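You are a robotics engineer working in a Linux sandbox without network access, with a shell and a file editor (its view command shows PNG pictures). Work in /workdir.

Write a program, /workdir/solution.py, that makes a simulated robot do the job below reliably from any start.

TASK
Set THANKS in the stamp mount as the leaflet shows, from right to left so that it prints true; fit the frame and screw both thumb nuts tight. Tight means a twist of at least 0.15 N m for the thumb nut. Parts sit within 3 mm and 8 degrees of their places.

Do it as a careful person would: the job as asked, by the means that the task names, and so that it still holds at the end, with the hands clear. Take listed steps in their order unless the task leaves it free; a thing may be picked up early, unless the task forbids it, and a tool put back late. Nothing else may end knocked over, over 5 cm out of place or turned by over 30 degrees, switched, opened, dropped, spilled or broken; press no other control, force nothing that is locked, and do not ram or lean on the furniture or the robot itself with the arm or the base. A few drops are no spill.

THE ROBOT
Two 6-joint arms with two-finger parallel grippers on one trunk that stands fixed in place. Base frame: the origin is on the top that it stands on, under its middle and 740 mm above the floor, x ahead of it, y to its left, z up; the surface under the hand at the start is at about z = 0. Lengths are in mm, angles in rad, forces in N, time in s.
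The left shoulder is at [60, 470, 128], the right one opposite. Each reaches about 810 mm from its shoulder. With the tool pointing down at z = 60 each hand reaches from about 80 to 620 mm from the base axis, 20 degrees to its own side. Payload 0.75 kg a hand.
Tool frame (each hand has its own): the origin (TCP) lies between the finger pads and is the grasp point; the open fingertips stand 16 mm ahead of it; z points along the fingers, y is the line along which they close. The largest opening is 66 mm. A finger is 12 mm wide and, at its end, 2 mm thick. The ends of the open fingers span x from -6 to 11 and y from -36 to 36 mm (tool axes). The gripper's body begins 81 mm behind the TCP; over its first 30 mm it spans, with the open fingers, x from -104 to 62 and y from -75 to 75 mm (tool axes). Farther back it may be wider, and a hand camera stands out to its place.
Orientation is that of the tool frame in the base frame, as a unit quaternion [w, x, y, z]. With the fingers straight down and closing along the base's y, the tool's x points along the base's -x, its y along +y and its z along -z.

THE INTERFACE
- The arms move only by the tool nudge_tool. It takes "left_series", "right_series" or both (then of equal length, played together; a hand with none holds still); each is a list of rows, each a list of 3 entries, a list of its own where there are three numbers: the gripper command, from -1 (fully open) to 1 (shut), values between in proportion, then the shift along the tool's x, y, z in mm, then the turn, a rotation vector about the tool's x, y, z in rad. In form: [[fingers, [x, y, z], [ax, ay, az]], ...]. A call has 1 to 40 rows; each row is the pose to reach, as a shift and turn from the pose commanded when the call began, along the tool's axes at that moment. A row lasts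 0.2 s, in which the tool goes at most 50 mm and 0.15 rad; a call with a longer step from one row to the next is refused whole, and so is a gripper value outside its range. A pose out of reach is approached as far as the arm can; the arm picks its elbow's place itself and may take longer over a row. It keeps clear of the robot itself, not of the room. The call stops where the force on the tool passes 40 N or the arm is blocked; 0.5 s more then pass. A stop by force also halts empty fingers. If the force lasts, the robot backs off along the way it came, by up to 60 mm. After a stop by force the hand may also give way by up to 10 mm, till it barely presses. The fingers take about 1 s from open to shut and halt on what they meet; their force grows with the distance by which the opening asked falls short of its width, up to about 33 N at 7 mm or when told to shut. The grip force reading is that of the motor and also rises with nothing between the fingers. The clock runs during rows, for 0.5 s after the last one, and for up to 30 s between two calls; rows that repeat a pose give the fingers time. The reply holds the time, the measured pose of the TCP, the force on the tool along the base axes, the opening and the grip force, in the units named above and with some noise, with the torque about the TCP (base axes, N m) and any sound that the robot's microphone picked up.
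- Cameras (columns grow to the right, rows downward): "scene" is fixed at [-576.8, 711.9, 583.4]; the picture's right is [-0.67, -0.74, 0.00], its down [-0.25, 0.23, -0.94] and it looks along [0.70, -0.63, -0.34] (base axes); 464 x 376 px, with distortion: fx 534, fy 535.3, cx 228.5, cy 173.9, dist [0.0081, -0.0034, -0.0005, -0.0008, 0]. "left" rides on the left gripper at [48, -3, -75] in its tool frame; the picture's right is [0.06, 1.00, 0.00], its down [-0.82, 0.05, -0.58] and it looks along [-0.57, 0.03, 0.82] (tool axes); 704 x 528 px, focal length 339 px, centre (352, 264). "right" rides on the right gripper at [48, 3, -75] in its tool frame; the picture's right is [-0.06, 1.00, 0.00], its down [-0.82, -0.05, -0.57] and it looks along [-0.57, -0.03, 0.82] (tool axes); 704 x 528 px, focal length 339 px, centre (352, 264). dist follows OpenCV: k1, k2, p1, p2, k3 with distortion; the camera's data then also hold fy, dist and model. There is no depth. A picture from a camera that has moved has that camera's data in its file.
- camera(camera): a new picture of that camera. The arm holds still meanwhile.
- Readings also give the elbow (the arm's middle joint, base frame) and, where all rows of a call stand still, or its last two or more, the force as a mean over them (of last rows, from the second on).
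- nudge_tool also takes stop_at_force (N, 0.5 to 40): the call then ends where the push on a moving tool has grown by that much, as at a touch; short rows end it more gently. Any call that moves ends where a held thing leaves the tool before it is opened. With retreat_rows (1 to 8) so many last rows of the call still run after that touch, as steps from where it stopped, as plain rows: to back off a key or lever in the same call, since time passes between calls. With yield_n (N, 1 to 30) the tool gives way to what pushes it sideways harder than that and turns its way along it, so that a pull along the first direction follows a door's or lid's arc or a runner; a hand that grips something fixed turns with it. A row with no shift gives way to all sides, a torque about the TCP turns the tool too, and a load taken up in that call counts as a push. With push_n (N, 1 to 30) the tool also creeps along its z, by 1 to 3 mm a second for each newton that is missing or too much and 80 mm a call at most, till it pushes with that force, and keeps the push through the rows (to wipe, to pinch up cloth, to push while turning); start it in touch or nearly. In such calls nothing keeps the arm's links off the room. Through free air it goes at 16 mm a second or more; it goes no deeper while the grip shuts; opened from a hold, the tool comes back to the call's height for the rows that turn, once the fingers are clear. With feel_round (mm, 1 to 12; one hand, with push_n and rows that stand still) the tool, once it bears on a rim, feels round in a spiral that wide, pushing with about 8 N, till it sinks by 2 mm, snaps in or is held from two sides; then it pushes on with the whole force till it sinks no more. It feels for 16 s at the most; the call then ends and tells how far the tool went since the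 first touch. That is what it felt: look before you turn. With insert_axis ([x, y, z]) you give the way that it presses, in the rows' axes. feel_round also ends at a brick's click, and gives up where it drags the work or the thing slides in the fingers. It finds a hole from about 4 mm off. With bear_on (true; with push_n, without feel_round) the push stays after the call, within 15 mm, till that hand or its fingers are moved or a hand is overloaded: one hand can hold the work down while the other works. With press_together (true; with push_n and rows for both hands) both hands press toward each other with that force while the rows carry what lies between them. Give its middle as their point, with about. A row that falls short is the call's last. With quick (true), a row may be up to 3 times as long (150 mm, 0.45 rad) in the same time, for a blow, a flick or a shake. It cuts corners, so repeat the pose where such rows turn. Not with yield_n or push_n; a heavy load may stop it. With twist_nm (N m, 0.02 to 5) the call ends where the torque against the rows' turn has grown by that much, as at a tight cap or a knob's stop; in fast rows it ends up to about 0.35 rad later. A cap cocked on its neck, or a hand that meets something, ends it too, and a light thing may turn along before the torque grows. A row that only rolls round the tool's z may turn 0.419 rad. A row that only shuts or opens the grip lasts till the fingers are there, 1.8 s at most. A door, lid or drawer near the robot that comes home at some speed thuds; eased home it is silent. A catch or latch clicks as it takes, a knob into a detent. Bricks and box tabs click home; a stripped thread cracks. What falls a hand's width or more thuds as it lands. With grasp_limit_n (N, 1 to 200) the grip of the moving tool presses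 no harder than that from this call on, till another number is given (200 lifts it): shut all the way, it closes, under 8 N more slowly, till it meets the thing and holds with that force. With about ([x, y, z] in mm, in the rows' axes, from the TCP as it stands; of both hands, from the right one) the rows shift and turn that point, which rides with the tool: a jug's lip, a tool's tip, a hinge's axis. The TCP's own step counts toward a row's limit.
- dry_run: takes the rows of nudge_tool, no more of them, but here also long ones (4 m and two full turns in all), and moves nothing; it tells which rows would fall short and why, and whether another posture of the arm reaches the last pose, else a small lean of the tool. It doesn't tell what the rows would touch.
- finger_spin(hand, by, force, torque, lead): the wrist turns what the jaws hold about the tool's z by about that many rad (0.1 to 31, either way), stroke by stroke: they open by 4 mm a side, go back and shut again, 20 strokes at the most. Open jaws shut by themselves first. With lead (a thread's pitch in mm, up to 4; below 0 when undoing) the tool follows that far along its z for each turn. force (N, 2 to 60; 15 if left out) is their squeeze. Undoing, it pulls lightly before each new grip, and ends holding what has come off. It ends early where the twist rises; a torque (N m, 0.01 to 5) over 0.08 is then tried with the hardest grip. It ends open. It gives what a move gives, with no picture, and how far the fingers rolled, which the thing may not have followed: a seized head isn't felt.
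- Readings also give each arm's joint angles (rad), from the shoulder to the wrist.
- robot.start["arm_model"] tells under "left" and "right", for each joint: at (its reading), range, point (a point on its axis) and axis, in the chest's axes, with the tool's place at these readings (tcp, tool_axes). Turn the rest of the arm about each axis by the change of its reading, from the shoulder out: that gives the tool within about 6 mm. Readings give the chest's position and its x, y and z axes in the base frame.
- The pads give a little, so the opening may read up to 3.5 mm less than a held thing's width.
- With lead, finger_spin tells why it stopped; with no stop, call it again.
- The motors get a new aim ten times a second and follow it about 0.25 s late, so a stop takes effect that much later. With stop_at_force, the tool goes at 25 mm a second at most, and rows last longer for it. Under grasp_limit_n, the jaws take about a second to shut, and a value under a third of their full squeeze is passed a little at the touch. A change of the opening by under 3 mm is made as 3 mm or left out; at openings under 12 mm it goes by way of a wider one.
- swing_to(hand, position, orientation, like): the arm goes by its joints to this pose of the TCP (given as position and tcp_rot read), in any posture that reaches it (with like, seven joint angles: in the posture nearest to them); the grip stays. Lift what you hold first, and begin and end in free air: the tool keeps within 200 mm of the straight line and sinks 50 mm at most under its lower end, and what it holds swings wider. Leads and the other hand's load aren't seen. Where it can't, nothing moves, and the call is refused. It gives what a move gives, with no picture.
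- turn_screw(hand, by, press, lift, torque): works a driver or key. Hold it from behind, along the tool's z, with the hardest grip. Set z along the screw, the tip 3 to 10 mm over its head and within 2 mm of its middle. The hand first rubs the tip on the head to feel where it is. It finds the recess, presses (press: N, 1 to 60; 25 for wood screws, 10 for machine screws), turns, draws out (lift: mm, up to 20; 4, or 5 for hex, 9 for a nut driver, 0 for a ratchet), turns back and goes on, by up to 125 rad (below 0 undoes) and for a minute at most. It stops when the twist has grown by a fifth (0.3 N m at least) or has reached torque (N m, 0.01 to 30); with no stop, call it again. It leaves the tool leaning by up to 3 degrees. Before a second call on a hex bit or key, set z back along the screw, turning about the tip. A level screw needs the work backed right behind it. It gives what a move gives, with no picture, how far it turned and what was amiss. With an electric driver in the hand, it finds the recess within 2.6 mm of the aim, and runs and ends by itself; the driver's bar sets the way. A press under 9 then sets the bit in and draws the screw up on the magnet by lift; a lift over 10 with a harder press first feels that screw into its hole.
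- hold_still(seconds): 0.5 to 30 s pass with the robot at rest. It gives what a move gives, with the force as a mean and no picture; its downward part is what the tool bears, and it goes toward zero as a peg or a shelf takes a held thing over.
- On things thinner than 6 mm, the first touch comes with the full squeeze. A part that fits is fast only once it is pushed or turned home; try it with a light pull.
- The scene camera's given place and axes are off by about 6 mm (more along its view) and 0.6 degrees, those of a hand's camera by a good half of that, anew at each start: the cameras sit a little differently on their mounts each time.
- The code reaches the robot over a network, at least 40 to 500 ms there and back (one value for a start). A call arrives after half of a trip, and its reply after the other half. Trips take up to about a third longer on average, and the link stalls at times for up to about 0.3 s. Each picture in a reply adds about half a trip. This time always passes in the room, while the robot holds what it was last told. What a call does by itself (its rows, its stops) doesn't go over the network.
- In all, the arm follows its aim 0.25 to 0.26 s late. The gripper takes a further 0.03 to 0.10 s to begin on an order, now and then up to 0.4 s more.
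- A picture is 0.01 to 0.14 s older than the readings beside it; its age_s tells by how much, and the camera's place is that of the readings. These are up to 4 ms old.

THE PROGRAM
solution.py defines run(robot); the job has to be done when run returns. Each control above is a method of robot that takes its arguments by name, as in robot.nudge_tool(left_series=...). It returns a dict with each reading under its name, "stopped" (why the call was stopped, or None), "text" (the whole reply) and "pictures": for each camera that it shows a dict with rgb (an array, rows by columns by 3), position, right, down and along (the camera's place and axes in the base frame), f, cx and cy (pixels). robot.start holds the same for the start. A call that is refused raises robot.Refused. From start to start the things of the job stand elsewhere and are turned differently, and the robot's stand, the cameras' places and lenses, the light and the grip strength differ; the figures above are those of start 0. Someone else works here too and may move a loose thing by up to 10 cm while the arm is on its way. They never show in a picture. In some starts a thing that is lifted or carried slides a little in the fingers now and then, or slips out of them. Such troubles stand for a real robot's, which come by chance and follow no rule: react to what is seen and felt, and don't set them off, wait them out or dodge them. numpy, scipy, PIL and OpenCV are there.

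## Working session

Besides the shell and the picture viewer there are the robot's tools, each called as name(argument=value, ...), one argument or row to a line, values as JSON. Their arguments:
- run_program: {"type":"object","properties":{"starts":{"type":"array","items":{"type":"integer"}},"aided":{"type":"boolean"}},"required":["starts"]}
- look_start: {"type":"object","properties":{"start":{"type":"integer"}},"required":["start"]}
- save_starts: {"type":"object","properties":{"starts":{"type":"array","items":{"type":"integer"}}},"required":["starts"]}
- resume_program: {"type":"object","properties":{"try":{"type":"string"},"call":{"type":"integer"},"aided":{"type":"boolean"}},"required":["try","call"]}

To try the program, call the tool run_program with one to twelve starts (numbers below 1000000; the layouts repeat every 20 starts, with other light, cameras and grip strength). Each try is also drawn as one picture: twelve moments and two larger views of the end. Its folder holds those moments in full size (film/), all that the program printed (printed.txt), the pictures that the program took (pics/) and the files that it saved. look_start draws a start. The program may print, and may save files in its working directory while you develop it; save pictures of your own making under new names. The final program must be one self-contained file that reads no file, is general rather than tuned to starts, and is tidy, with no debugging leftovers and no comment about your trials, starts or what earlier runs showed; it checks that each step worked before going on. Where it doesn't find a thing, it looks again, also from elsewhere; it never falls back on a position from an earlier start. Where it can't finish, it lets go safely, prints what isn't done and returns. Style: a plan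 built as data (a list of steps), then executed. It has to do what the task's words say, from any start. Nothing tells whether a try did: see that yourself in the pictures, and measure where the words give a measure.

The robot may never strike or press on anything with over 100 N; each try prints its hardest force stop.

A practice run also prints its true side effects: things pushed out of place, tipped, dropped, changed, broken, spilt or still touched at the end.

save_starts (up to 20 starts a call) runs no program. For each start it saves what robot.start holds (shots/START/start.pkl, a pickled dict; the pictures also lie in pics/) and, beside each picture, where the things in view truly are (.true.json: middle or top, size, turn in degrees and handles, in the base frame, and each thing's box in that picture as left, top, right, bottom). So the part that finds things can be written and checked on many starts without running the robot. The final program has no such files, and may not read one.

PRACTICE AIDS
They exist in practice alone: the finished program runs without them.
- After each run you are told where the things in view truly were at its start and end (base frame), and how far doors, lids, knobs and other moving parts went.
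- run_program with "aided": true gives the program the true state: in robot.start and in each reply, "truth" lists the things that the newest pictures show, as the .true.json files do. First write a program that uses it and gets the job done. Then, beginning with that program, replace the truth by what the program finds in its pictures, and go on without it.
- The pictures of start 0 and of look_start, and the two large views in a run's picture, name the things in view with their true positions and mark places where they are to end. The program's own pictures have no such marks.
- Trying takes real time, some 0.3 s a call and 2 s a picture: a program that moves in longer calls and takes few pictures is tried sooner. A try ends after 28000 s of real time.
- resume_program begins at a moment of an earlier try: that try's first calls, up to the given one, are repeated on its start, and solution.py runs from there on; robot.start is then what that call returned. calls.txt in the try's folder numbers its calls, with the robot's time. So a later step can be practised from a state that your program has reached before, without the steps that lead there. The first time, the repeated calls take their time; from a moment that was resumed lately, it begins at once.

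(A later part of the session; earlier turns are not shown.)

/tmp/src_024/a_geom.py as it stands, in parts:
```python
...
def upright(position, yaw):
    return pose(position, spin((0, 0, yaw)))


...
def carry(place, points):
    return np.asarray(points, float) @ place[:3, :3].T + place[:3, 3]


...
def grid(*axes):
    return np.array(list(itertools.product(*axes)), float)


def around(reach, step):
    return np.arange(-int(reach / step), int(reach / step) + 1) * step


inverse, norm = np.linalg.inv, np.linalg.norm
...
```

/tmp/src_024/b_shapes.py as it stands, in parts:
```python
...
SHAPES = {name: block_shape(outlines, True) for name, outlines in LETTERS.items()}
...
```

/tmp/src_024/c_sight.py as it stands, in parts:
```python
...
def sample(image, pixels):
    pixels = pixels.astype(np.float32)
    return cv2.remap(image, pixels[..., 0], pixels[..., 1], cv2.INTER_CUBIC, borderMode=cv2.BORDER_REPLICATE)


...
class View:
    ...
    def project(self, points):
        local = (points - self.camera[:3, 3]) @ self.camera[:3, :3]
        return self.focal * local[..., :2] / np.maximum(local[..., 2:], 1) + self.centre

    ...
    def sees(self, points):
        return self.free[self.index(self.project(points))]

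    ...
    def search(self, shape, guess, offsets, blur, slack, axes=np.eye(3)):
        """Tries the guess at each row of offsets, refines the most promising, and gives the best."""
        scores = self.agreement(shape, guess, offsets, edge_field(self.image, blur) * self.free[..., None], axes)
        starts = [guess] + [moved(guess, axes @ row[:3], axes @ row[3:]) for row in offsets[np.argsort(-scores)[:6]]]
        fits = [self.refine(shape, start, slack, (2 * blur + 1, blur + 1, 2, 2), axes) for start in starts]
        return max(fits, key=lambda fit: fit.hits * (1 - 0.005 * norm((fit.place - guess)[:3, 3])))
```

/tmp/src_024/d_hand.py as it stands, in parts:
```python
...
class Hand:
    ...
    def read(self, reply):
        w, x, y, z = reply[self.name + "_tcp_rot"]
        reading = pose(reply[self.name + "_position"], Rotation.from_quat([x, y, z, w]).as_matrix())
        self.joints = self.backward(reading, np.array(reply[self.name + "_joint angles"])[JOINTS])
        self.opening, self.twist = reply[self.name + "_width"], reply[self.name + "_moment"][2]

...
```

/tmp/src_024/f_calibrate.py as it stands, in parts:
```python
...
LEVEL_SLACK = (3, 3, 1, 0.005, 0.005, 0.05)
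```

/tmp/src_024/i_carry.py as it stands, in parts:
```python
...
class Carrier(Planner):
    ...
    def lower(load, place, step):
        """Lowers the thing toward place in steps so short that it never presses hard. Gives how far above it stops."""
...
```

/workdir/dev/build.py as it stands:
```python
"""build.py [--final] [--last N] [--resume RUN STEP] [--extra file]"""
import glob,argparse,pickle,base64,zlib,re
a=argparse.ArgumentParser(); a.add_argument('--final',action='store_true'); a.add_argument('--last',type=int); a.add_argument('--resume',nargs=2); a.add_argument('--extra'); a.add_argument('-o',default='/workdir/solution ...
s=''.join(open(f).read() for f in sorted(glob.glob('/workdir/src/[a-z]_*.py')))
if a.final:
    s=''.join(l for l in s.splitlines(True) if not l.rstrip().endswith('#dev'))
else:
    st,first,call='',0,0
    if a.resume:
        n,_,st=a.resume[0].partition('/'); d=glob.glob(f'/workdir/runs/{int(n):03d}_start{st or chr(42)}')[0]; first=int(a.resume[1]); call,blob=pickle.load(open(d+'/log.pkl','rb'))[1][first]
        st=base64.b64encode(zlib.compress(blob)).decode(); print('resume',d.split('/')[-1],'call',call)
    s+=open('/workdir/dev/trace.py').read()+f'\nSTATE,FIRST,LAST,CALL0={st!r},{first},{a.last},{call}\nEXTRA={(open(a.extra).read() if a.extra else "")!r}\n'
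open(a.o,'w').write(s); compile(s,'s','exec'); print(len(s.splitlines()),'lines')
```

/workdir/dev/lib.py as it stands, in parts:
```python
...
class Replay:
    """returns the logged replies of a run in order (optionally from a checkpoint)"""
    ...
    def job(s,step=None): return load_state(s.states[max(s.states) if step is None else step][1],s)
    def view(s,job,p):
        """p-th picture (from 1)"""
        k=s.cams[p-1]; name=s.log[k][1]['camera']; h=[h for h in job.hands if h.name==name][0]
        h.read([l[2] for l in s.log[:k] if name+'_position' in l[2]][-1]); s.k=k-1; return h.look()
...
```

View /tmp/v.png

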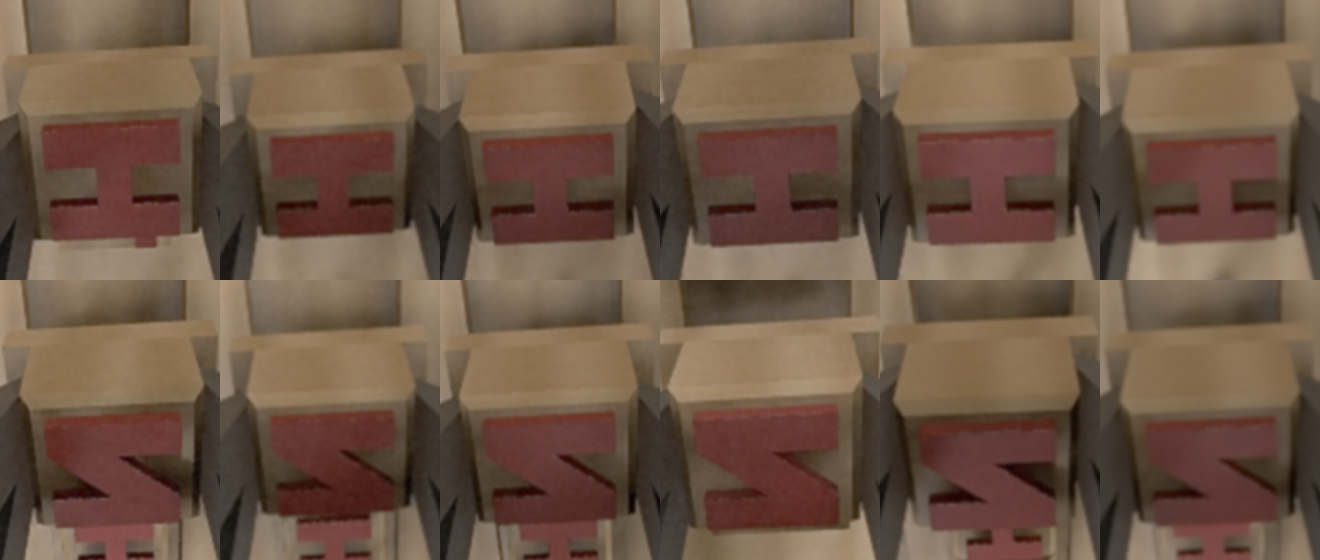

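```bash
cd /workdir; cat > /tmp/t4.py <<'EOF'
exec(open('dev/lib.py').read())
best={}
for run in ['22/202','22/203','22/204','22/205','22/206','22/207','22/208','21/100','21/101','21/112','21/115','21/116']:
    r=Replay(run); job=r.job(1)
    T={}
    for l in r.log[:40]:
        for t in l[2].get('truth') or []: T.setdefault(t['name'],t)
    for p in range(1,28):
        v=r.view(job,p); tr={t['name']:t for t in r.log[r.cams[p-1]][2].get('truth') or []}
        for name in 'HNS':
            t=tr.get(f'letter {name.lower()} block')
            if not t or abs(t['centre'][2]-14)>1: continue
            pl=upright((*t['centre'][:2],0),np.radians(t['yaw'])); eye=carry(inverse(pl),v.camera[:3,3])
            for side in (-1,1):
                q=side*eye[1]/norm(eye)**3
                if q>0 and v.sees(carry(pl,grid((-12,12),[11*side],(0,28)))).all() and q>best.get((name,side),[(0,)]*1)[-1][0]*0:
                    best.setdefault((name,side),[]).append((q,run,p,v,pl))
    for k in best: best[k]=sorted(best[k],key=lambda b:-b[0])[:4]
rows=[]
for name in 'HNS':
    ims=[]
    for side in (-1,1):
        for q,run,p,v,pl in best[name,side]:
            f=v.search(SHAPES[name],pl,grid(around(12,1.5),around(12,1.5),[0],[0],[0],[0]),1.5,LEVEL_SLACK)
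            pts=np.array([[(-side*x,11*side,z) for x in np.linspace(-13,13,156)] for z in np.linspace(32,0,192)])
            im=sample(v.image,v.project(carry(f.place,pts))); ims.append(np.clip(im*1.6,0,255).astype(np.uint8)[...,::-1])
    rows.append(np.hstack(ims))
cv2.imwrite('/tmp/v.png',np.vstack(rows))
EOF
python3 /tmp/t4.py
```

```text
(no output)
```

View /tmp/v.png

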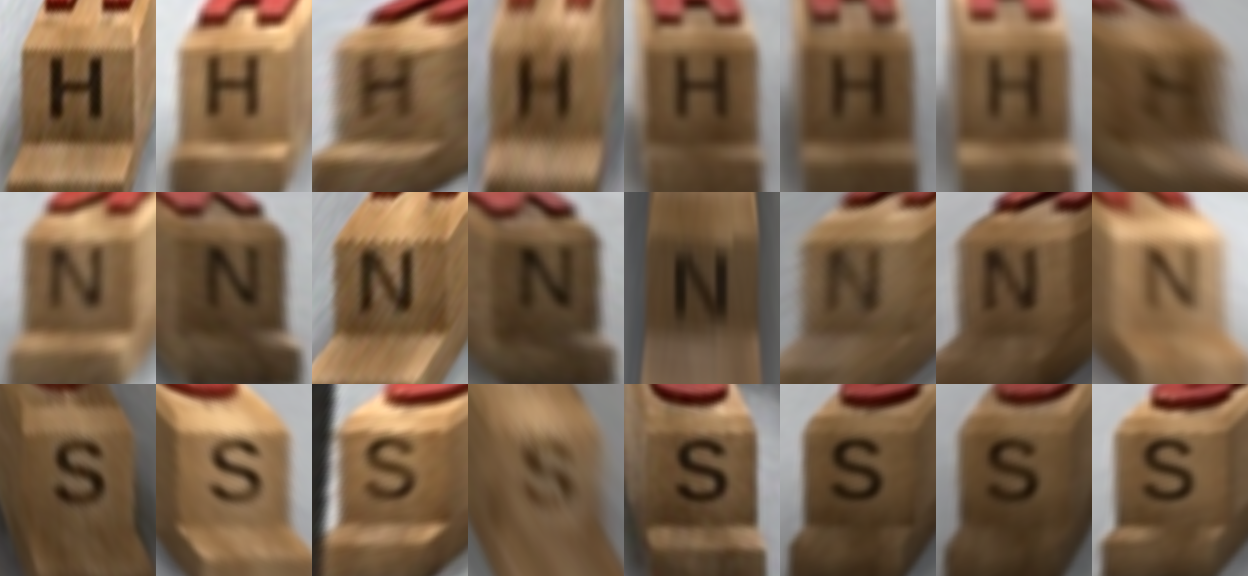

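```bash
cd /workdir; python3 dev/build.py --resume 23/316 18
```

```text
resume 023_start316 call 395
1754 lines
```

resume_program(
  try="023_start316",
  call=395,
  aided=true,
)

```text
start 316: the program ran to its end; ended at 1532 s after 303 calls; force stops 0; side effects: none; picture: runs/025_start316/film.png
truly, at the start (base frame, mm): letter t block middle [463.0, -171.0, 14.0], turned 170.0 degrees; letter h block middle [375.0, -361.0, 14.0], turned 168.0 degrees; letter a block middle [337.0, 255.0, 14.0], turned 10.0 degrees; letter n block middle [137.0, -202.0, 14.0], turned -120.0 degrees; letter k block middle [397.0, 133.0, 14.0], turned -13.0 degrees; letter s block middle [261.0, -241.0, 14.0], turned 61.0 degrees; metal frame middle [237.0, -9.0, 14.0], turned -87.0 degrees; thumb nut middle [459.0, 131.0, 6.0], turned 160.0 degrees; thumb nut middle [279.0, -306.0, 6.0], turned 43.0 degrees; letter o block middle [439.0, 60.0, 14.0], turned -94.0 degrees; frame rest middle [237.0, -9.0, 6.0], turned -87.0 degrees; stamp mount middle [335.0, -70.0, 20.0], turned -90.0 degrees; letter u block middle [435.0, -96.0, 14.0], turned -87.0 degrees; wooden rod middle [238.0, 436.0, 20.0], turned 90.0 degrees; leaflet middle [631.0, -37.0, 133.0], turned -89.0 degrees; yellow ribbon spool middle [442.0, 436.0, 42.0], turned 0.0 degrees
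truly, at the end (base frame, mm): letter t block middle [336.0, -118.0, 32.0], turned -90.0 degrees; letter h block middle [336.0, -99.0, 32.0], turned -90.0 degrees; letter a block middle [336.0, -80.0, 32.0], turned -90.0 degrees; letter n block middle [336.0, -61.0, 32.0], turned 90.0 degrees; letter k block middle [336.0, -42.0, 32.0], turned -90.0 degrees; letter s block middle [336.0, -23.0, 32.0], turned -90.0 degrees; metal frame middle [335.0, -70.0, 28.0], turned 90.0 degrees; thumb nut middle [336.0, 22.0, 35.0], turned -3.0 degrees; thumb nut middle [336.0, -162.0, 35.0], turned 145.0 degrees; wooden rod middle [238.0, 436.0, 20.0], turned 90.0 degrees; rod rest middle [238.0, 433.0, 11.0], turned -90.0 degrees; yellow ribbon spool middle [442.0, 436.0, 42.0], turned 0.0 degrees; dispenser cradle middle [335.0, 540.0, 29.0], turned -90.0 degrees; stamp mount middle [336.0, -70.0, 20.0], turned -90.0 degrees; spool rest middle [442.0, 540.0, 18.0], turned -90.0 degrees; letter u block middle [435.0, -96.0, 14.0], turned -87.0 degrees
tighten second nut: second nut turns freely at its seat, and is to be turned over
The second nut is tight: the wrist read 0.31 and 0.30 N m.
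THANKS is set, the frame is on and both nuts are tight.
```

```bash
cd /workdir; grep -E "STEP|approach|relay|spot|held|take|TROUBLE" runs/025_start316/notes.txt | cut -c1-190; python3 dev/build.py --extra dev/x_drop.py
```

```text
[395 p0 0s] ==== STEP 18 tighten second nut
[545 p2 1173s] TROUBLE tighten second nut second nut turns freely at its seat, and is to be turned over
[545 p2 1173s] ==== STEP 19 fit second nut
[545 p2 1173s] approach second nut right 11.81 <324.2 -167.2 46.0 y179.2 t34.3,-0.5> relay
[548 p3 1184s] spot second nut <336.7 -167.1 42.1 y-1.7 t-1.8,0.8> 96 0.95 True ['336,22,35/-3/0', '337,-162,36/100/180']
[551 p3 1189s] take second nut (0.1 -0.9 -1.1 | 0.2 -0.4 0.2) 24.50 26.10
[551 p3 1189s] relay <240.0 -160.0 13.4 y119.4 t28.2,-49.4> <236.8 -156.5 26.9 y-60.7 t20.8,-36.4>
[556 p4 1201s] held second nut (1.0 0.9 3.1 | -0.0 0.8 -0.0) 59 0.75 <240.3 -162.7 46.1 y119.1 t28.1,-49.5> ['336,21,35/-3/0', '241,-162,47/-147/99'] 24.50
[561 p4 1209s] approach second nut right 4.52 <246.4 -173.1 23.8 y119.8 t-23.8,42.4> relay
[566 p5 1224s] spot second nut <236.9 -156.5 12.4 y119.3 t28.4,-49.8> 71 0.81 True ['336,21,35/-3/0', '239,-156,13/-149/90']
[569 p5 1230s] take second nut (0.3 -1.6 -1.3 | 0.3 0.2 -0.5) 24.50 26.30
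[569 p5 1230s] relay <240.0 -160.0 0.0 y120.0 t0.0,0.0> <234.7 -147.7 15.8 y120.7 t18.4,-31.2>
[574 p6 1240s] held second nut (0.5 -1.7 -1.2 | 0.0 0.3 -0.0) 62 0.93 <241.8 -158.6 30.8 y119.7 t-0.2,-0.2> ['336,21,35/-3/0', '241,-154,37/-167/2'] 24.50
[580 p6 1249s] approach second nut right 0.00 <237.2 -156.1 18.2 y119.8 t0.0,0.0> direct
[583 p7 1253s] spot second nut <239.5 -159.6 -0.6 y0.0 t-0.2,0.1> 78 0.89 True ['336,21,35/-3/0', '239,-155,6/-167/0']
[586 p7 1258s] take second nut (-0.1 -0.6 -0.8 | 0.1 0.0 -0.1) 24.50 25.80
[590 p8 1263s] held second nut (0.9 -0.6 0.8 | 0.0 -0.2 0.0) 64 0.93 <337.8 -165.5 67.5 y89.1 t0.1,-0.3> ['336,21,35/-3/0', '337,-160,74/163/0'] 24.50
[592 p9 1267s] held second nut (-0.0 0.1 0.1 | 0.0 -0.1 0.0) 61 0.90 <336.7 -167.9 45.6 y89.2 t-0.1,-0.2> ['336,21,35/-3/0', '336,-163,52/163/0'] 24.50
[599 p9 1284s] ==== STEP 20 tighten second nut
[687 p11 1497s] ==== STEP 21 check T H A N K S frame first nut second nut
[696 p14 1525s] ==== STEP 22 end
1754 lines
```

run_program(
  starts=[300,301,305,306,318,322,327,331,333,334],
  aided=true,
)

```text
start 300: the program ran to its end; ended at 1984 s after 787 calls; force stops 0; side effects: none; picture: runs/026_start300/film.png
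truly, at the start (base frame, mm): letter t block middle [159.0, -1.0, 14.0], turned 92.0 degrees; letter h block middle [392.0, 15.0, 14.0], turned 175.0 degrees; letter a block middle [437.0, 14.0, 14.0], turned 64.0 degrees; letter n block middle [452.0, -166.0, 14.0], turned 43.0 degrees; letter k block middle [319.0, 167.0, 14.0], turned 24.0 degrees; letter s block middle [248.0, 73.0, 14.0], turned -71.0 degrees; metal frame middle [237.0, -70.0, 14.0], turned -90.0 degrees; thumb nut middle [433.0, -49.0, 6.0], turned 167.0 degrees; thumb nut middle [398.0, -317.0, 6.0], turned -98.0 degrees; letter o block middle [439.0, 60.0, 14.0], turned -94.0 degrees; letter u block middle [435.0, -96.0, 14.0], turned -87.0 degrees; stamp mount middle [335.0, -70.0, 20.0], turned -90.0 degrees; frame rest middle [237.0, -70.0, 6.0], turned -90.0 degrees; leaflet middle [616.0, -20.0, 133.0], turned -89.0 degrees; rod rest middle [238.0, 433.0, 11.0], turned -90.0 degrees
truly, at the end (base frame, mm): letter t block middle [336.0, -117.0, 32.0], turned -90.0 degrees; letter h block middle [336.0, -99.0, 32.0], turned 90.0 degrees; letter a block middle [336.0, -80.0, 32.0], turned -90.0 degrees; letter n block middle [336.0, -61.0, 32.0], turned -90.0 degrees; letter k block middle [336.0, -42.0, 32.0], turned -90.0 degrees; letter s block middle [335.0, -23.0, 32.0], turned -90.0 degrees; metal frame middle [336.0, -70.0, 28.0], turned 90.0 degrees; thumb nut middle [336.0, -161.0, 35.0], turned -5.0 degrees; thumb nut middle [336.0, 23.0, 35.0], turned -28.0 degrees; rod rest middle [238.0, 433.0, 11.0], turned -90.0 degrees; stamp mount middle [336.0, -69.0, 20.0], turned -90.0 degrees; frame rest middle [237.0, -70.0, 6.0], turned -90.0 degrees; letter u block middle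 [435.0, -96.0, 14.0], turned -87.0 degrees; letter o block middle [439.0, 60.0, 14.0], turned -95.0 degrees
fit T: let go on purpose
fit H: let go on purpose
fit K: let go on purpose
fit frame: let go on purpose
The first nut is tight: the wrist read 0.32 and 0.33 N m.
fit second nut: let go on purpose
tighten second nut: the grasp on second nut missed
tighten second nut: second nut turns freely at its seat, and is to be turned over
The second nut is tight: the wrist read 0.30 and 0.30 N m.
THANKS is set, the frame is on and both nuts are tight.

start 301: the program ran to its end; ended at 787 s after 369 calls; force stops 0; side effects: none; picture: runs/026_start301/film.png
truly, at the start (base frame, mm): letter t block middle [387.0, -154.0, 14.0], turned -12.0 degrees; letter h block middle [97.0, -214.0, 14.0], turned -45.0 degrees; letter a block middle [414.0, -37.0, 14.0], turned -71.0 degrees; letter n block middle [251.0, -335.0, 14.0], turned -157.0 degrees; letter k block middle [378.0, 164.0, 14.0], turned -23.0 degrees; letter s block middle [86.0, 2.0, 14.0], turned -49.0 degrees; metal frame middle [185.0, -86.0, 14.0], turned -88.0 degrees; thumb nut middle [164.0, 128.0, 6.0], turned 116.0 degrees; thumb nut middle [195.0, 67.0, 6.0], turned -17.0 degrees; letter u block middle [385.0, -96.0, 14.0], turned -87.0 degrees; stamp mount middle [285.0, -70.0, 20.0], turned -90.0 degrees; letter o block middle [389.0, 60.0, 14.0], turned -94.0 degrees; frame rest middle [185.0, -86.0, 6.0], turned -88.0 degrees; leaflet middle [573.0, -132.0, 133.0], turned -90.0 degrees; yellow ribbon spool middle [392.0, 436.0, 42.0], turned 0.0 degrees; wooden rod middle [188.0, 436.0, 20.0], turned 90.0 degrees
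truly, at the end (base frame, mm): letter t block middle [286.0, -119.0, 32.0], turned -90.0 degrees; letter h block middle [285.0, -100.0, 32.0], turned -90.0 degrees; letter a block middle [285.0, -81.0, 32.0], turned -90.0 degrees; letter n block middle [286.0, -27.0, 32.0], turned -90.0 degrees; letter k block middle [286.0, -50.0, 32.0], turned -90.0 degrees; letter s block middle [167.0, 2.0, 30.0], turned -49.0 degrees; metal frame middle [185.0, -86.0, 14.0], turned -88.0 degrees; thumb nut middle [164.0, 128.0, 6.0], turned 116.0 degrees; thumb nut middle [195.0, 67.0, 6.0], turned -17.0 degrees; wooden rod middle [188.0, 436.0, 20.0], turned 90.0 degrees; rod rest middle [188.0, 433.0, 11.0], turned -90.0 degrees; dispenser cradle middle [285.0, 540.0, 29.0], turned -90.0 degrees; spool rest middle [392.0, 540.0, 18.0], turned -90.0 degrees; stamp mount middle [286.0, -71.0, 20.0], turned -90.0 degrees; letter u block middle [385.0, -96.0, 14.0], turned -87.0 degrees; frame rest middle [185.0, -86.0, 6.0], turned -88.0 degrees
fit H: let go on purpose
fit N: let go on purpose
fit K: not seen at its seat: K
fit S: let go on purpose
fit S: not seen at its seat: S
fit S: not seen at its seat: S
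fit S: not seen at its seat: S
fit S: not seen at its seat: S
Not done: fit S; check T H A N K S; fit frame; fit first nut; tighten first nut; fit second nut; tighten second nut; check T H A N K S frame first nut second nut.

start 305: the program ran to its end; ended at 1181 s after 548 calls; force stops 0; side effects: none; picture: runs/026_start305/film.png
truly, at the start (base frame, mm): letter t block middle [386.0, -220.0, 14.0], turned 168.0 degrees; letter a block middle [323.0, 102.0, 14.0], turned -115.0 degrees; letter n block middle [380.0, -390.0, 14.0], turned -131.0 degrees; letter k block middle [362.0, 173.0, 14.0], turned -25.0 degrees; letter s block middle [181.0, -356.0, 14.0], turned 85.0 degrees; metal frame middle [191.0, -96.0, 14.0], turned -92.0 degrees; thumb nut middle [126.0, -79.0, 6.0], turned 127.0 degrees; thumb nut middle [266.0, -311.0, 6.0], turned 53.0 degrees; letter o block middle [389.0, 10.0, 14.0], turned -94.0 degrees; letter u block middle [385.0, -146.0, 14.0], turned -87.0 degrees; stamp mount middle [285.0, -120.0, 20.0], turned -90.0 degrees; leaflet middle [535.0, -140.0, 133.0], turned -89.0 degrees; frame rest middle [191.0, -96.0, 6.0], turned -92.0 degrees; yellow ribbon spool middle [392.0, 386.0, 42.0], turned 0.0 degrees; wooden rod middle [188.0, 386.0, 20.0], turned 90.0 degrees; red ribbon spool middle [392.0, 438.0, 42.0], turned 0.0 degrees
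truly, at the end (base frame, mm): letter t block middle [286.0, -167.0, 32.0], turned -90.0 degrees; letter h block middle [286.0, -149.0, 32.0], turned -90.0 degrees; letter a block middle [286.0, -130.0, 32.0], turned -90.0 degrees; letter n block middle [286.0, -111.0, 32.0], turned 90.0 degrees; letter k block middle [286.0, -92.0, 32.0], turned -90.0 degrees; letter s block middle [286.0, -73.0, 32.0], turned -90.0 degrees; metal frame middle [286.0, -120.0, 28.0], turned 90.0 degrees; thumb nut middle [286.0, -27.0, 35.0], turned -110.0 degrees; thumb nut middle [286.0, -211.0, 35.0], turned 119.0 degrees; wooden rod middle [188.0, 386.0, 20.0], turned 90.0 degrees; yellow ribbon spool middle [392.0, 386.0, 42.0], turned 0.0 degrees; rod rest middle [188.0, 383.0, 11.0], turned -90.0 degrees; red ribbon spool middle [392.0, 438.0, 42.0], turned 0.0 degrees; dispenser cradle middle [285.0, 490.0, 29.0], turned -90.0 degrees; spool rest middle [392.0, 490.0, 18.0], turned -90.0 degrees; stamp mount middle [286.0, -119.0, 20.0], turned -90.0 degrees
fit S: let go on purpose
The first nut is tight: the wrist read 0.33 and 0.31 N m.
The second nut is tight: the wrist read 0.30 and 0.30 N m.
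THANKS is set, the frame is on and both nuts are tight.

start 306: the program ran to its end; ended at 504 s after 183 calls; force stops 0; side effects: none; picture: runs/026_start306/film.png
truly, at the start (base frame, mm): letter t block middle [477.0, -35.0, 14.0], turned -10.0 degrees; letter h block middle [439.0, -192.0, 14.0], turned -152.0 degrees; letter a block middle [182.0, 115.0, 14.0], turned 112.0 degrees; letter n block middle [264.0, -263.0, 14.0], turned 112.0 degrees; letter k block middle [159.0, 61.0, 14.0], turned -57.0 degrees; letter s block middle [385.0, -244.0, 14.0], turned 102.0 degrees; metal frame middle [231.0, -37.0, 14.0], turned -89.0 degrees; thumb nut middle [175.0, -153.0, 6.0], turned -123.0 degrees; thumb nut middle [153.0, -213.0, 6.0], turned -69.0 degrees; letter u block middle [435.0, -96.0, 14.0], turned -87.0 degrees; letter o block middle [439.0, 60.0, 14.0], turned -94.0 degrees; stamp mount middle [335.0, -70.0, 20.0], turned -90.0 degrees; frame rest middle [231.0, -37.0, 6.0], turned -89.0 degrees; leaflet middle [613.0, -81.0, 133.0], turned -90.0 degrees; yellow ribbon spool middle [442.0, 436.0, 42.0], turned 0.0 degrees
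truly, at the end (base frame, mm): letter t block middle [335.0, -119.0, 32.0], turned -90.0 degrees; letter h block middle [335.0, -100.0, 32.0], turned -90.0 degrees; letter a block middle [335.0, -82.0, 32.0], turned -90.0 degrees; letter n block middle [347.0, -60.0, 36.0], turned -100.0 degrees; letter k block middle [159.0, 61.0, 14.0], turned -57.0 degrees; letter s block middle [385.0, -244.0, 14.0], turned 102.0 degrees; metal frame middle [231.0, -37.0, 14.0], turned -89.0 degrees; thumb nut middle [175.0, -153.0, 6.0], turned -123.0 degrees; thumb nut middle [153.0, -213.0, 6.0], turned -69.0 degrees; stamp mount middle [335.0, -71.0, 20.0], turned -90.0 degrees; letter u block middle [435.0, -96.0, 14.0], turned -87.0 degrees; frame rest middle [231.0, -37.0, 6.0], turned -89.0 degrees; letter o block middle [439.0, 60.0, 14.0], turned -94.0 degrees; leaflet middle [613.0, -81.0, 133.0], turned -90.0 degrees
fit T: let go on purpose
fit N: let go on purpose
fit N: not seen at its seat: N
fit N: no hand can get at N
fit N: no hand can get at N
fit N: no hand can get at N
Not done: fit N; fit K; fit S; check T H A N K S; fit frame; fit first nut; tighten first nut; fit second nut; tighten second nut; check T H A N K S frame first nut second nut.

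start 318: the program ran to its end; ended at 1275 s after 620 calls; force stops 0; side effects: none; picture: runs/026_start318/film.png
truly, at the start (base frame, mm): letter t block middle [420.0, -247.0, 14.0], turned -78.0 degrees; letter h block middle [364.0, -392.0, 14.0], turned 56.0 degrees; letter a block middle [469.0, 194.0, 14.0], turned 176.0 degrees; letter n block middle [185.0, -123.0, 14.0], turned -95.0 degrees; letter k block middle [263.0, 139.0, 14.0], turned 140.0 degrees; letter s block middle [444.0, -145.0, 14.0], turned 43.0 degrees; metal frame middle [245.0, -73.0, 14.0], turned -91.0 degrees; thumb nut middle [351.0, 113.0, 6.0], turned 6.0 degrees; thumb nut middle [268.0, -240.0, 6.0], turned -78.0 degrees; letter o block middle [439.0, 60.0, 14.0], turned -94.0 degrees; stamp mount middle [335.0, -70.0, 20.0], turned -90.0 degrees; letter u block middle [435.0, -96.0, 14.0], turned -87.0 degrees; frame rest middle [245.0, -73.0, 6.0], turned -91.0 degrees; leaflet middle [612.0, -46.0, 133.0], turned -91.0 degrees; wooden rod middle [238.0, 436.0, 20.0], turned 90.0 degrees; rod rest middle [238.0, 433.0, 11.0], turned -90.0 degrees
truly, at the end (base frame, mm): letter t block middle [336.0, -117.0, 32.0], turned -90.0 degrees; letter h block middle [336.0, -98.0, 32.0], turned 90.0 degrees; letter a block middle [335.0, -79.0, 32.0], turned -90.0 degrees; letter n block middle [335.0, -60.0, 32.0], turned 90.0 degrees; letter k block middle [335.0, -41.0, 32.0], turned -90.0 degrees; letter s block middle [335.0, -22.0, 32.0], turned -90.0 degrees; metal frame middle [335.0, -68.0, 28.0], turned -90.0 degrees; thumb nut middle [336.0, 23.0, 35.0], turned -100.0 degrees; thumb nut middle [335.0, -161.0, 35.0], turned -33.0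 degrees; frame rest middle [245.0, -74.0, 6.0], turned -91.0 degrees; stamp mount middle [336.0, -69.0, 20.0], turned -90.0 degrees; letter u block middle [435.0, -96.0, 14.0], turned -87.0 degrees; letter o block middle [439.0, 60.0, 14.0], turned -94.0 degrees
fit T: let go on purpose
fit T: not seen at its seat: T
fit K: let go on purpose
fit frame: not seen at its seat: frame
The first nut is tight: the wrist read 0.34 and 0.32 N m.
fit second nut: let go on purpose
The second nut is tight: the wrist read 0.34 and 0.30 N m.
THANKS is set, the frame is on and both nuts are tight.

start 322: the program ran to its end; ended at 1609 s after 635 calls; force stops 0; side effects: none; picture: runs/026_start322/film.png
truly, at the start (base frame, mm): letter t block middle [405.0, 144.0, 14.0], turned 99.0 degrees; letter h block middle [502.0, -311.0, 14.0], turned 65.0 degrees; letter a block middle [164.0, 9.0, 14.0], turned 142.0 degrees; letter n block middle [368.0, -383.0, 14.0], turned -108.0 degrees; letter k block middle [392.0, 64.0, 14.0], turned 54.0 degrees; letter s block middle [397.0, 203.0, 14.0], turned 45.0 degrees; metal frame middle [241.0, -117.0, 14.0], turned -90.0 degrees; thumb nut middle [155.0, 70.0, 6.0], turned 95.0 degrees; thumb nut middle [427.0, -10.0, 6.0], turned 83.0 degrees; stamp mount middle [335.0, -70.0, 20.0], turned -90.0 degrees; frame rest middle [241.0, -117.0, 6.0], turned -90.0 degrees; letter u block middle [435.0, -96.0, 14.0], turned -87.0 degrees; letter o block middle [439.0, 60.0, 14.0], turned -94.0 degrees; leaflet middle [584.0, 17.0, 133.0], turned -91.0 degrees; wooden rod middle [238.0, 436.0, 20.0], turned 90.0 degrees; yellow ribbon spool middle [442.0, 436.0, 42.0], turned 0.0 degrees
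truly, at the end (base frame, mm): letter t block middle [334.0, -118.0, 32.0], turned -91.0 degrees; letter h block middle [334.0, -100.0, 32.0], turned -91.0 degrees; letter a block middle [334.0, -81.0, 32.0], turned -91.0 degrees; letter n block middle [335.0, -62.0, 32.0], turned 89.0 degrees; letter k block middle [335.0, -43.0, 32.0], turned -90.0 degrees; letter s block middle [335.0, -24.0, 32.0], turned -90.0 degrees; metal frame middle [334.0, -70.0, 28.0], turned 90.0 degrees; thumb nut middle [334.0, -162.0, 35.0], turned 177.0 degrees; thumb nut middle [336.0, 22.0, 35.0], turned -89.0 degrees; wooden rod middle [238.0, 436.0, 20.0], turned 90.0 degrees; rod rest middle [238.0, 433.0, 11.0], turned -90.0 degrees; yellow ribbon spool middle [442.0, 436.0, 42.0], turned 0.0 degrees; dispenser cradle middle [335.0, 540.0, 29.0], turned -90.0 degrees; frame rest middle [241.0, -117.0, 6.0], turned -90.0 degrees; stamp mount middle [335.0, -70.0, 20.0], turned -91.0 degrees; spool rest middle [442.0, 540.0, 18.0], turned -90.0 degrees
fit T: let go on purpose
fit H: let go on purpose
fit A: let go on purpose
fit N: let go on purpose
fit first nut: let go on purpose
The first nut is tight: the wrist read 0.31 and 0.35 N m.
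fit second nut: let go on purpose
The second nut is tight: the wrist read 0.30 and 0.32 N m.
THANKS is set, the frame is on and both nuts are tight.

start 327: the program ran to its end; ended at 1576 s after 702 calls; force stops 0; side effects: none; picture: runs/026_start327/film.png
truly, at the start (base frame, mm): letter t block middle [421.0, 111.0, 14.0], turned -15.0 degrees; letter h block middle [404.0, -290.0, 14.0], turned -138.0 degrees; letter a block middle [283.0, 106.0, 14.0], turned 169.0 degrees; letter n block middle [541.0, -308.0, 14.0], turned -50.0 degrees; letter k block middle [385.0, -66.0, 14.0], turned -2.0 degrees; letter s block middle [405.0, -13.0, 14.0], turned 7.0 degrees; metal frame middle [200.0, -55.0, 14.0], turned -112.0 degrees; thumb nut middle [466.0, -10.0, 6.0], turned 138.0 degrees; thumb nut middle [326.0, -269.0, 6.0], turned 19.0 degrees; letter o block middle [439.0, 60.0, 14.0], turned -94.0 degrees; letter u block middle [435.0, -96.0, 14.0], turned -87.0 degrees; stamp mount middle [335.0, -70.0, 20.0], turned -90.0 degrees; frame rest middle [200.0, -55.0, 6.0], turned -112.0 degrees; leaflet middle [620.0, -46.0, 133.0], turned -92.0 degrees
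truly, at the end (base frame, mm): letter t block middle [335.0, -119.0, 32.0], turned -90.0 degrees; letter h block middle [335.0, -100.0, 32.0], turned -90.0 degrees; letter a block middle [335.0, -81.0, 32.0], turned -90.0 degrees; letter n block middle [335.0, -62.0, 32.0], turned 90.0 degrees; letter k block middle [335.0, -43.0, 32.0], turned -90.0 degrees; letter s block middle [335.0, -25.0, 32.0], turned -90.0 degrees; metal frame middle [336.0, -71.0, 28.0], turned -90.0 degrees; thumb nut middle [335.0, -163.0, 35.0], turned -152.0 degrees; thumb nut middle [336.0, 21.0, 35.0], turned 92.0 degrees; stamp mount middle [335.0, -71.0, 20.0], turned -90.0 degrees; letter u block middle [435.0, -96.0, 14.0], turned -87.0 degrees; frame rest middle [200.0, -55.0, 6.0], turned -112.0 degrees; letter o block middle [439.0, 60.0, 14.0], turned -94.0 degrees
fit H: let go on purpose
fit H: not seen at its seat: H
fit S: let go on purpose
fit S: not seen at its seat: S
fit S: the grasp on S missed
fit S: the grasp on S missed
The first nut is tight: the wrist read 0.31 and 0.23 N m.
The second nut is tight: the wrist read 0.28 and 0.33 N m.
THANKS is set, the frame is on and both nuts are tight.

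start 331: the program ran to its end; ended at 1453 s after 692 calls; force stops 0; side effects: none; picture: runs/026_start331/film.png
truly, at the start (base frame, mm): letter t block middle [428.0, -280.0, 14.0], turned -159.0 degrees; letter h block middle [479.0, -259.0, 14.0], turned 71.0 degrees; letter a block middle [272.0, 106.0, 14.0], turned -71.0 degrees; letter n block middle [416.0, -39.0, 14.0], turned -26.0 degrees; letter k block middle [448.0, -152.0, 14.0], turned -10.0 degrees; letter s block middle [110.0, -117.0, 14.0], turned 25.0 degrees; metal frame middle [246.0, -75.0, 14.0], turned -92.0 degrees; thumb nut middle [471.0, 142.0, 6.0], turned 24.0 degrees; thumb nut middle [173.0, -280.0, 6.0], turned 149.0 degrees; red ribbon spool middle [442.0, 488.0, 42.0], turned 0.0 degrees; yellow ribbon spool middle [442.0, 436.0, 42.0], turned 0.0 degrees; blue ribbon spool middle [442.0, 540.0, 42.0], turned 0.0 degrees; green ribbon spool middle [442.0, 592.0, 42.0], turned 0.0 degrees; spool rest middle [442.0, 540.0, 18.0], turned -90.0 degrees; dispenser cradle middle [335.0, 540.0, 29.0], turned -90.0 degrees; orange ribbon spool middle [442.0, 644.0, 42.0], turned 0.0 degrees
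truly, at the end (base frame, mm): letter t block middle [335.0, -118.0, 32.0], turned -90.0 degrees; letter h block middle [335.0, -99.0, 32.0], turned -90.0 degrees; letter a block middle [335.0, -80.0, 32.0], turned -90.0 degrees; letter n block middle [335.0, -61.0, 32.0], turned 90.0 degrees; letter k block middle [335.0, -42.0, 32.0], turned -90.0 degrees; letter s block middle [335.0, -23.0, 32.0], turned -90.0 degrees; metal frame middle [335.0, -70.0, 28.0], turned 90.0 degrees; thumb nut middle [335.0, -161.0, 35.0], turned 86.0 degrees; thumb nut middle [336.0, 23.0, 35.0], turned -137.0 degrees; wooden rod middle [238.0, 436.0, 20.0], turned 90.0 degrees; rod rest middle [238.0, 433.0, 11.0], turned -90.0 degrees; yellow ribbon spool middle [442.0, 436.0, 42.0], turned 0.0 degrees; red ribbon spool middle [442.0, 488.0, 42.0], turned 0.0 degrees; dispenser cradle middle [335.0, 540.0, 29.0], turned -90.0 degrees; blue ribbon spool middle [442.0, 540.0, 42.0], turned 0.0 degrees; frame rest middle [246.0, -75.0, 6.0], turned -92.0 degrees
fit T: let go on purpose
fit T: not seen at its seat: T
fit H: let go on purpose
fit A: let go on purpose
fit A: A is not to be found
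fit S: let go on purpose
fit S: not seen at its seat: S
fit frame: the right hand did not get through its move: stopped in row 6 (right hand): the held thing left the tool; the commanded pose is now the measured one
The first nut is tight: the wrist read 0.32 and 0.33 N m.
The second nut is tight: the wrist read 0.31 and 0.33 N m.
THANKS is set, the frame is on and both nuts are tight.

start 333: the program ran to its end; ended at 1409 s after 619 calls; force stops 0; side effects: none; picture: runs/026_start333/film.png
truly, at the start (base frame, mm): letter t block middle [420.0, 134.0, 14.0], turned 73.0 degrees; letter h block middle [385.0, 92.0, 14.0], turned -90.0 degrees; letter a block middle [232.0, 166.0, 14.0], turned 159.0 degrees; letter n block middle [236.0, -322.0, 14.0], turned -7.0 degrees; letter k block middle [114.0, -6.0, 14.0], turned 34.0 degrees; letter s block middle [431.0, -293.0, 14.0], turned 66.0 degrees; metal frame middle [230.0, -92.0, 14.0], turned -96.0 degrees; thumb nut middle [264.0, 84.0, 6.0], turned 71.0 degrees; thumb nut middle [360.0, -376.0, 6.0], turned 104.0 degrees; letter o block middle [439.0, 60.0, 14.0], turned -94.0 degrees; stamp mount middle [335.0, -70.0, 20.0], turned -90.0 degrees; letter u block middle [435.0, -96.0, 14.0], turned -87.0 degrees; frame rest middle [230.0, -92.0, 6.0], turned -96.0 degrees; leaflet middle [580.0, -72.0, 133.0], turned -90.0 degrees; wooden rod middle [238.0, 436.0, 20.0], turned 90.0 degrees; yellow ribbon spool middle [442.0, 436.0, 42.0], turned 0.0 degrees
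truly, at the end (base frame, mm): letter t block middle [335.0, -118.0, 32.0], turned -91.0 degrees; letter h block middle [335.0, -99.0, 32.0], turned -91.0 degrees; letter a block middle [335.0, -80.0, 32.0], turned -91.0 degrees; letter n block middle [335.0, -61.0, 32.0], turned 89.0 degrees; letter k block middle [336.0, -42.0, 32.0], turned -90.0 degrees; letter s block middle [336.0, -23.0, 32.0], turned -90.0 degrees; metal frame middle [335.0, -69.0, 28.0], turned 90.0 degrees; thumb nut middle [334.0, -161.0, 35.0], turned 140.0 degrees; thumb nut middle [336.0, 23.0, 35.0], turned -168.0 degrees; wooden rod middle [238.0, 436.0, 20.0], turned 90.0 degrees; frame rest middle [230.0, -92.0, 6.0], turned -96.0 degrees; stamp mount middle [335.0, -69.0, 20.0], turned -91.0 degrees; letter u block middle [435.0, -96.0, 14.0], turned -87.0 degrees; letter o block middle [439.0, 60.0, 14.0], turned -94.0 degrees; leaflet middle [580.0, -72.0, 133.0], turned -90.0 degrees
fit T: let go on purpose
fit H: let go on purpose
fit K: let go on purpose
fit K: not seen at its seat: K
fit S: let go on purpose
fit first nut: let go on purpose
The first nut is tight: the wrist read 0.32 and 0.30 N m.
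The second nut is tight: the wrist read 0.33 and 0.37 N m.
THANKS is set, the frame is on and both nuts are tight.

start 334: the program ran to its end; ended at 920 s after 444 calls; force stops 0; side effects: none; picture: runs/026_start334/film.png
truly, at the start (base frame, mm): letter t block middle [294.0, 119.0, 14.0], turned 31.0 degrees; letter h block middle [199.0, -342.0, 14.0], turned -161.0 degrees; letter a block middle [442.0, -22.0, 14.0], turned -178.0 degrees; letter n block middle [159.0, -193.0, 14.0], turned 60.0 degrees; letter k block middle [336.0, -304.0, 14.0], turned -124.0 degrees; letter s block middle [392.0, -117.0, 14.0], turned -8.0 degrees; metal frame middle [228.0, -139.0, 14.0], turned -89.0 degrees; thumb nut middle [152.0, -62.0, 6.0], turned -110.0 degrees; thumb nut middle [426.0, -261.0, 6.0], turned 3.0 degrees; letter o block middle [439.0, 60.0, 14.0], turned -94.0 degrees; stamp mount middle [335.0, -70.0, 20.0], turned -90.0 degrees; letter u block middle [435.0, -96.0, 14.0], turned -87.0 degrees; frame rest middle [228.0, -139.0, 6.0], turned -89.0 degrees; leaflet middle [601.0, -120.0, 133.0], turned -87.0 degrees; wooden rod middle [238.0, 436.0, 20.0], turned 90.0 degrees; yellow ribbon spool middle [442.0, 436.0, 42.0], turned 0.0 degrees
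truly, at the end (base frame, mm): letter t block middle [334.0, -119.0, 32.0], turned -90.0 degrees; letter h block middle [334.0, -101.0, 32.0], turned -90.0 degrees; letter a block middle [335.0, -82.0, 32.0], turned -90.0 degrees; letter n block middle [334.0, -63.0, 32.0], turned -90.0 degrees; letter k block middle [335.0, -44.0, 32.0], turned -90.0 degrees; letter s block middle [334.0, -25.0, 32.0], turned -90.0 degrees; metal frame middle [278.0, -104.0, 33.0], turned -1.0 degrees; thumb nut middle [152.0, -62.0, 6.0], turned -110.0 degrees; thumb nut middle [426.0, -261.0, 6.0], turned 3.0 degrees; wooden rod middle [238.0, 436.0, 20.0], turned 90.0 degrees; frame rest middle [228.0, -139.0, 6.0], turned -89.0 degrees; rod rest middle [238.0, 433.0, 11.0], turned -90.0 degrees; yellow ribbon spool middle [442.0, 436.0, 42.0], turned 0.0 degrees; stamp mount middle [335.0, -71.0, 20.0], turned -90.0 degrees; dispenser cradle middle [335.0, 540.0, 29.0], turned -90.0 degrees; letter u block middle [435.0, -96.0, 14.0], turned -87.0 degrees
fit A: let go on purpose
fit S: let go on purpose
fit frame: let go on purpose
fit frame: frame is not to be found
fit frame: no hand can get at frame
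^^^^^
  File "solution.py", line 840, in edges_from_above
    return np.float32(field / count[..., None])
                              ~~~~~^^^^^^^^^^^
TypeError: 'float' object is not subscriptable
```

```bash
cd /workdir; echo == 301; awk '/DROPPED N/{f=1} /STEP .* fit S/{f=0} f' runs/026_start301/notes.txt | grep -E "STEP|DROPPED|TROUBLE|spot|fallen|approach|fitted [NK]|held|slid" | cut -c1-150 | head -40; echo == 306;  awk '/DROPPED N/{f=1} f' runs/026_start306/notes.txt | grep -E "DROPPED|TROUBLE|spot|fallen|approach|fitted [NK]" | cut -c1-170 | head -8; echo == 334;  awk '/DROPPED frame/{f=1} f' runs/026_start334/notes.txt | grep -E "DROPPED|TROUBLE|spot|fallen|approach|frame" | cut -c1-170 | head -14; echo == 318; awk '/STEP .* fit frame/{f=1} /STEP .* fit first/{f=0} f' runs/026_start318/notes.txt | grep -E "TROUBLE|spot|approach|frame" | cut -c1-170 | head -20
```

```text
== 301
[118 p30 197s] DROPPED N <290.4 -56.8 61.9 y-90.5 t-0.0,-0.1> ['282,-82,61/99/0']
[118 p30 197s] TROUBLE fit N let go on purpose
[120 p30 199s] ==== STEP 6 fit N
[122 p31 201s]    fitted N <-1.5 7.0 17.6 y-89.6 t0.0,-0.0> 37 0.62 True ['282,-82,61/99/0']
[122 p31 201s] ==== STEP 7 fit K
[122 p31 201s] approach K left 0.00 <389.5 161.6 27.5 y-25.0 t0.0,0.0> direct
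[126 p32 210s] spot K <385.8 163.4 -1.7 y-24.5 t0.0,-0.0> 165 0.95 True ['378,164,14/-23/0']
[133 p33 222s] held K (-0.0 0.4 0.2 | -0.1 -0.1 -0.1) 97 0.86 <291.6 -37.7 52.0 y-90.9 t0.4,0.2> ['289,-39,67/-90/0'] 21.00
[136 p34 226s] held K (-0.0 0.0 -0.1 | 0.1 0.1 -0.1) 94 0.83 <289.9 -39.1 26.3 y-90.7 t0.0,-0.1> ['287,-40,42/-90/0'] 21.00
[141 p35 232s] held K (-0.1 0.6 0.4 | 2.2 0.4 0.3) 91 0.81 <287.7 -39.8 26.6 y-90.5 t-1.8,-0.3> ['285,-41,42/-89/2'] 21.00
[144 p35 238s] slid (1.8 -0.4 1.0 | -0.0 0.1 -0.0) ([-8.8, 18.2, -2.6], [-0.2, -0.15, 0.01]) ['285,-47,33/-90/1']
[148 p36 243s]    fitted N <0.3 7.0 17.6 y-89.9 t0.1,-0.0> 37 0.62 True ['282,-82,61/99/0']
[148 p36 243s]    fitted K <0.1 24.2 21.4 y-89.7 t0.0,0.1> 47 0.81 False ['285,-48,32/-90/0']
[151 p37 252s]    fitted N <0.0 9.7 21.7 y-91.7 t-0.1,-0.1> 33 0.69 False ['282,-82,61/99/0']
[151 p37 252s]    fitted K <0.2 24.2 21.0 y-90.1 t0.0,-0.3> 53 0.91 False ['285,-48,32/-90/0']
[154 p38 261s]    fitted N <-0.3 9.9 21.9 y-88.9 t-0.1,-0.0> 32 0.53 False ['282,-82,61/99/0']
[154 p38 261s]    fitted K <0.2 30.2 17.6 y-89.7 t-0.0,0.0> 25 0.54 False ['285,-48,32/-90/0']
[157 p39 269s]    fitted N <1.2 10.8 25.2 y-89.7 t0.1,-0.3> 39 0.65 False ['282,-82,61/99/0']
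[157 p39 269s]    fitted K <-0.1 25.4 25.6 y-91.3 t-0.2,0.1> 40 0.69 False ['285,-48,32/-90/0']
[160 p40 278s]    fitted N <-0.8 10.8 25.5 y-89.9 t-0.1,0.1> 29 0.48 False ['282,-82,61/99/0']
[160 p40 278s]    fitted K <-2.1 32.6 25.9 y-89.6 t-0.2,0.0> 34 0.59 False ['285,-48,32/-90/0']
[160 p40 278s] TROUBLE fit K not seen at its seat: K
[160 p40 278s] ==== STEP 8 fit K
[160 p40 278s] approach K right 1.14 <290.7 -47.4 53.1 y-91.9 t0.2,-0.1> direct
[164 p41 288s] spot K <291.2 -48.1 18.6 y-90.4 t-0.3,0.1> 92 0.92 True ['285,-48,32/-90/0']
[164 p41 288s] approach K right 4.25 <290.1 -47.2 47.1 y-90.4 t3.5,-14.9> direct
[167 p42 293s] spot K <291.3 -48.5 17.6 y-90.5 t-0.0,-0.0> 92 0.96 True ['285,-48,32/-90/0']
[174 p43 302s] held K (-0.6 0.7 0.6 | 1.3 0.3 -0.3) 111 0.93 <291.7 -35.6 56.8 y-90.9 t-1.3,-0.5> ['286,-35,72/-90/1'] 21.00
[177 p44 307s] held K (-0.1 0.0 0.1 | 0.1 -0.1 0.0) 112 0.94 <292.0 -33.8 30.0 y-90.6 t-0.1,-0.1> ['286,-34,45/-90/0'] 21.00
[181 p44 314s] slid (1.4 0.0 1.4 | -0.2 0.1 0.3) ([6.5, 17.7, -0.4], [-0.19, 0.1, -0.1]) ['286,-42,34/-90/0']
[185 p45 318s]    fitted N <-1.0 10.1 21.7 y-88.5 t0.0,-0.2> 37 0.62 False ['283,-82,61/99/0']
[185 p45 318s]    fitted K <0.4 28.4 20.5 y-89.7 t0.0,-0.4> 53 0.91 False ['286,-43,32/-90/0']
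[187 p46 322s]    fitted N <-0.6 9.7 21.8 y-89.0 t-0.2,-0.1> 37 0.62 False ['283,-82,61/99/0']
[187 p46 322s]    fitted K <0.3 26.8 17.7 y-89.9 t0.1,-0.1> 45 0.98 True ['286,-43,32/-90/0']
== 306
[147 p34 329s] DROPPED N <332.9 -54.2 61.7 y-90.0 t0.1,-0.1> ['347,-60,36/-100/75']
[147 p34 329s] TROUBLE fit N let go on purpose
[151 p35 334s]    fitted N <-1.2 7.4 25.6 y-90.7 t0.0,-0.1> 25 0.42 False ['347,-60,36/-100/75']
[154 p36 342s]    fitted N <0.9 14.4 25.7 y-90.9 t-0.0,-0.2> 26 0.43 False ['347,-60,36/-100/75']
[157 p37 351s]    fitted N <-1.0 5.7 21.8 y-90.0 t0.0,0.0> 27 0.45 False ['347,-60,36/-100/75']
[160 p38 360s]    fitted N <0.0 8.8 17.9 y-89.1 t-0.0,-0.1> 24 0.40 False ['347,-60,36/-100/75']
[160 p38 360s] TROUBLE fit N not seen at its seat: N
[167 p41 378s] fallen N 3 3 <332.9 -57.2 31.8 y82.5 t53.7,-9.8> 337 0.75 [346.03 -59.65  35.97] ['347,-60,36/-100/75']
== 334
[339 p75 710s] DROPPED frame <293.3 -104.0 80.5 y112.2 t-0.3,0.1> ['278,-104,33/-1/17']
[339 p75 710s] TROUBLE fit frame let go on purpose
[341 p75 712s] ==== STEP 11 fit frame
[348 p78 728s] frame None ['278,-104,33/-1/17']
[376 p91 779s] frame None ['278,-104,33/-1/17']
[396 p100 824s] frame None ['278,-104,33/-1/17']
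[396 p100 824s] TROUBLE fit frame frame is not to be found
[396 p100 824s] ==== STEP 12 fit frame
[424 p113 876s] frame None ['278,-104,33/-1/17']
[444 p122 919s] frame <621.4 -93.2 -1.0 y-8.2 t0.6,-0.3> ['278,-104,33/-1/17']
[444 p122 919s] TROUBLE fit frame no hand can get at frame
[444 p122 919s] ==== STEP 13 fit frame
    return self.note_frame(views)
  File "solution.py", line 1026, in note_frame
== 318
[321 p88 555s] ==== STEP 11 fit frame
[321 p88 555s] approach frame right 0.04 <242.9 -77.7 21.5 y-91.0 t-0.3,-0.1> direct
[325 p89 564s] spot frame <241.2 -73.2 12.9 y-1.1 t0.5,-0.4> 212 1.00 True ['245,-73,14/-91/0']
[328 p89 570s] take frame (0.3 1.1 -0.8 | 0.0 0.1 -0.1) 41.00 33.10
[333 p90 580s] held frame (1.0 0.0 -0.4 | 0.0 0.1 0.0) 175 0.89 <331.2 -70.3 60.0 y179.7 t-0.2,0.0> ['333,-69,62/90/1'] 41.00
[335 p91 583s] held frame (-0.0 -0.0 -0.0 | 0.0 -0.0 -0.0) 179 0.91 <333.1 -71.2 48.9 y179.7 t-0.1,0.1> ['335,-71,51/90/1'] 41.00
[343 p91 594s] frame let go (-0.7 -0.9 7.5 | -0.2 0.1 -0.5) ['336,-71,36/90/4']
[346 p92 596s]    fitted frame <0.5 1.0 35.5 y-179.8 t0.1,-7.0> 90 0.54 False ['336,-71,36/90/4']
[349 p93 605s]    fitted frame <0.8 1.0 33.4 y179.5 t0.1,-4.2> 205 0.94 False ['336,-71,36/90/4']
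[352 p94 613s]    fitted frame <0.7 0.5 34.6 y179.6 t-0.0,-5.6> 149 0.71 False ['336,-71,36/90/4']
[355 p95 621s]    fitted frame <0.8 0.1 33.9 y179.5 t0.1,-5.1> 187 0.99 False ['336,-71,36/90/4']
[358 p96 630s]    fitted frame <0.4 -0.7 29.9 y179.9 t-0.0,0.1> 72 0.49 False ['336,-71,36/90/4']
[358 p96 630s] TROUBLE fit frame not seen at its seat: frame
[358 p96 630s] ==== STEP 12 fit frame
[358 p96 630s] approach frame right 1.00 <333.6 -75.5 46.5 y-90.7 t-0.1,5.1> direct
[362 p97 639s] spot frame <332.3 -70.9 33.9 y179.3 t0.2,-4.6> 139 0.93 True ['336,-71,36/90/4']
[365 p97 644s] take frame (1.0 -0.3 0.5 | -0.3 0.1 -0.1) 41.00 33.10
[370 p98 654s] held frame (0.4 0.2 -1.6 | 1.1 -0.1 0.2) 171 0.86 <333.8 -68.7 58.4 y0.2 t-0.1,-0.8> ['336,-68,61/-90/2'] 41.00
[372 p99 657s] held frame (0.0 -0.1 0.0 | 0.0 -0.1 -0.0) 175 0.88 <332.7 -71.9 46.9 y-0.4 t0.1,0.3> ['335,-71,49/-90/1'] 41.00
[378 p99 665s] frame let go (-0.4 0.4 3.2 | -0.1 -0.1 -0.1) ['334,-70,31/-90/1']
```

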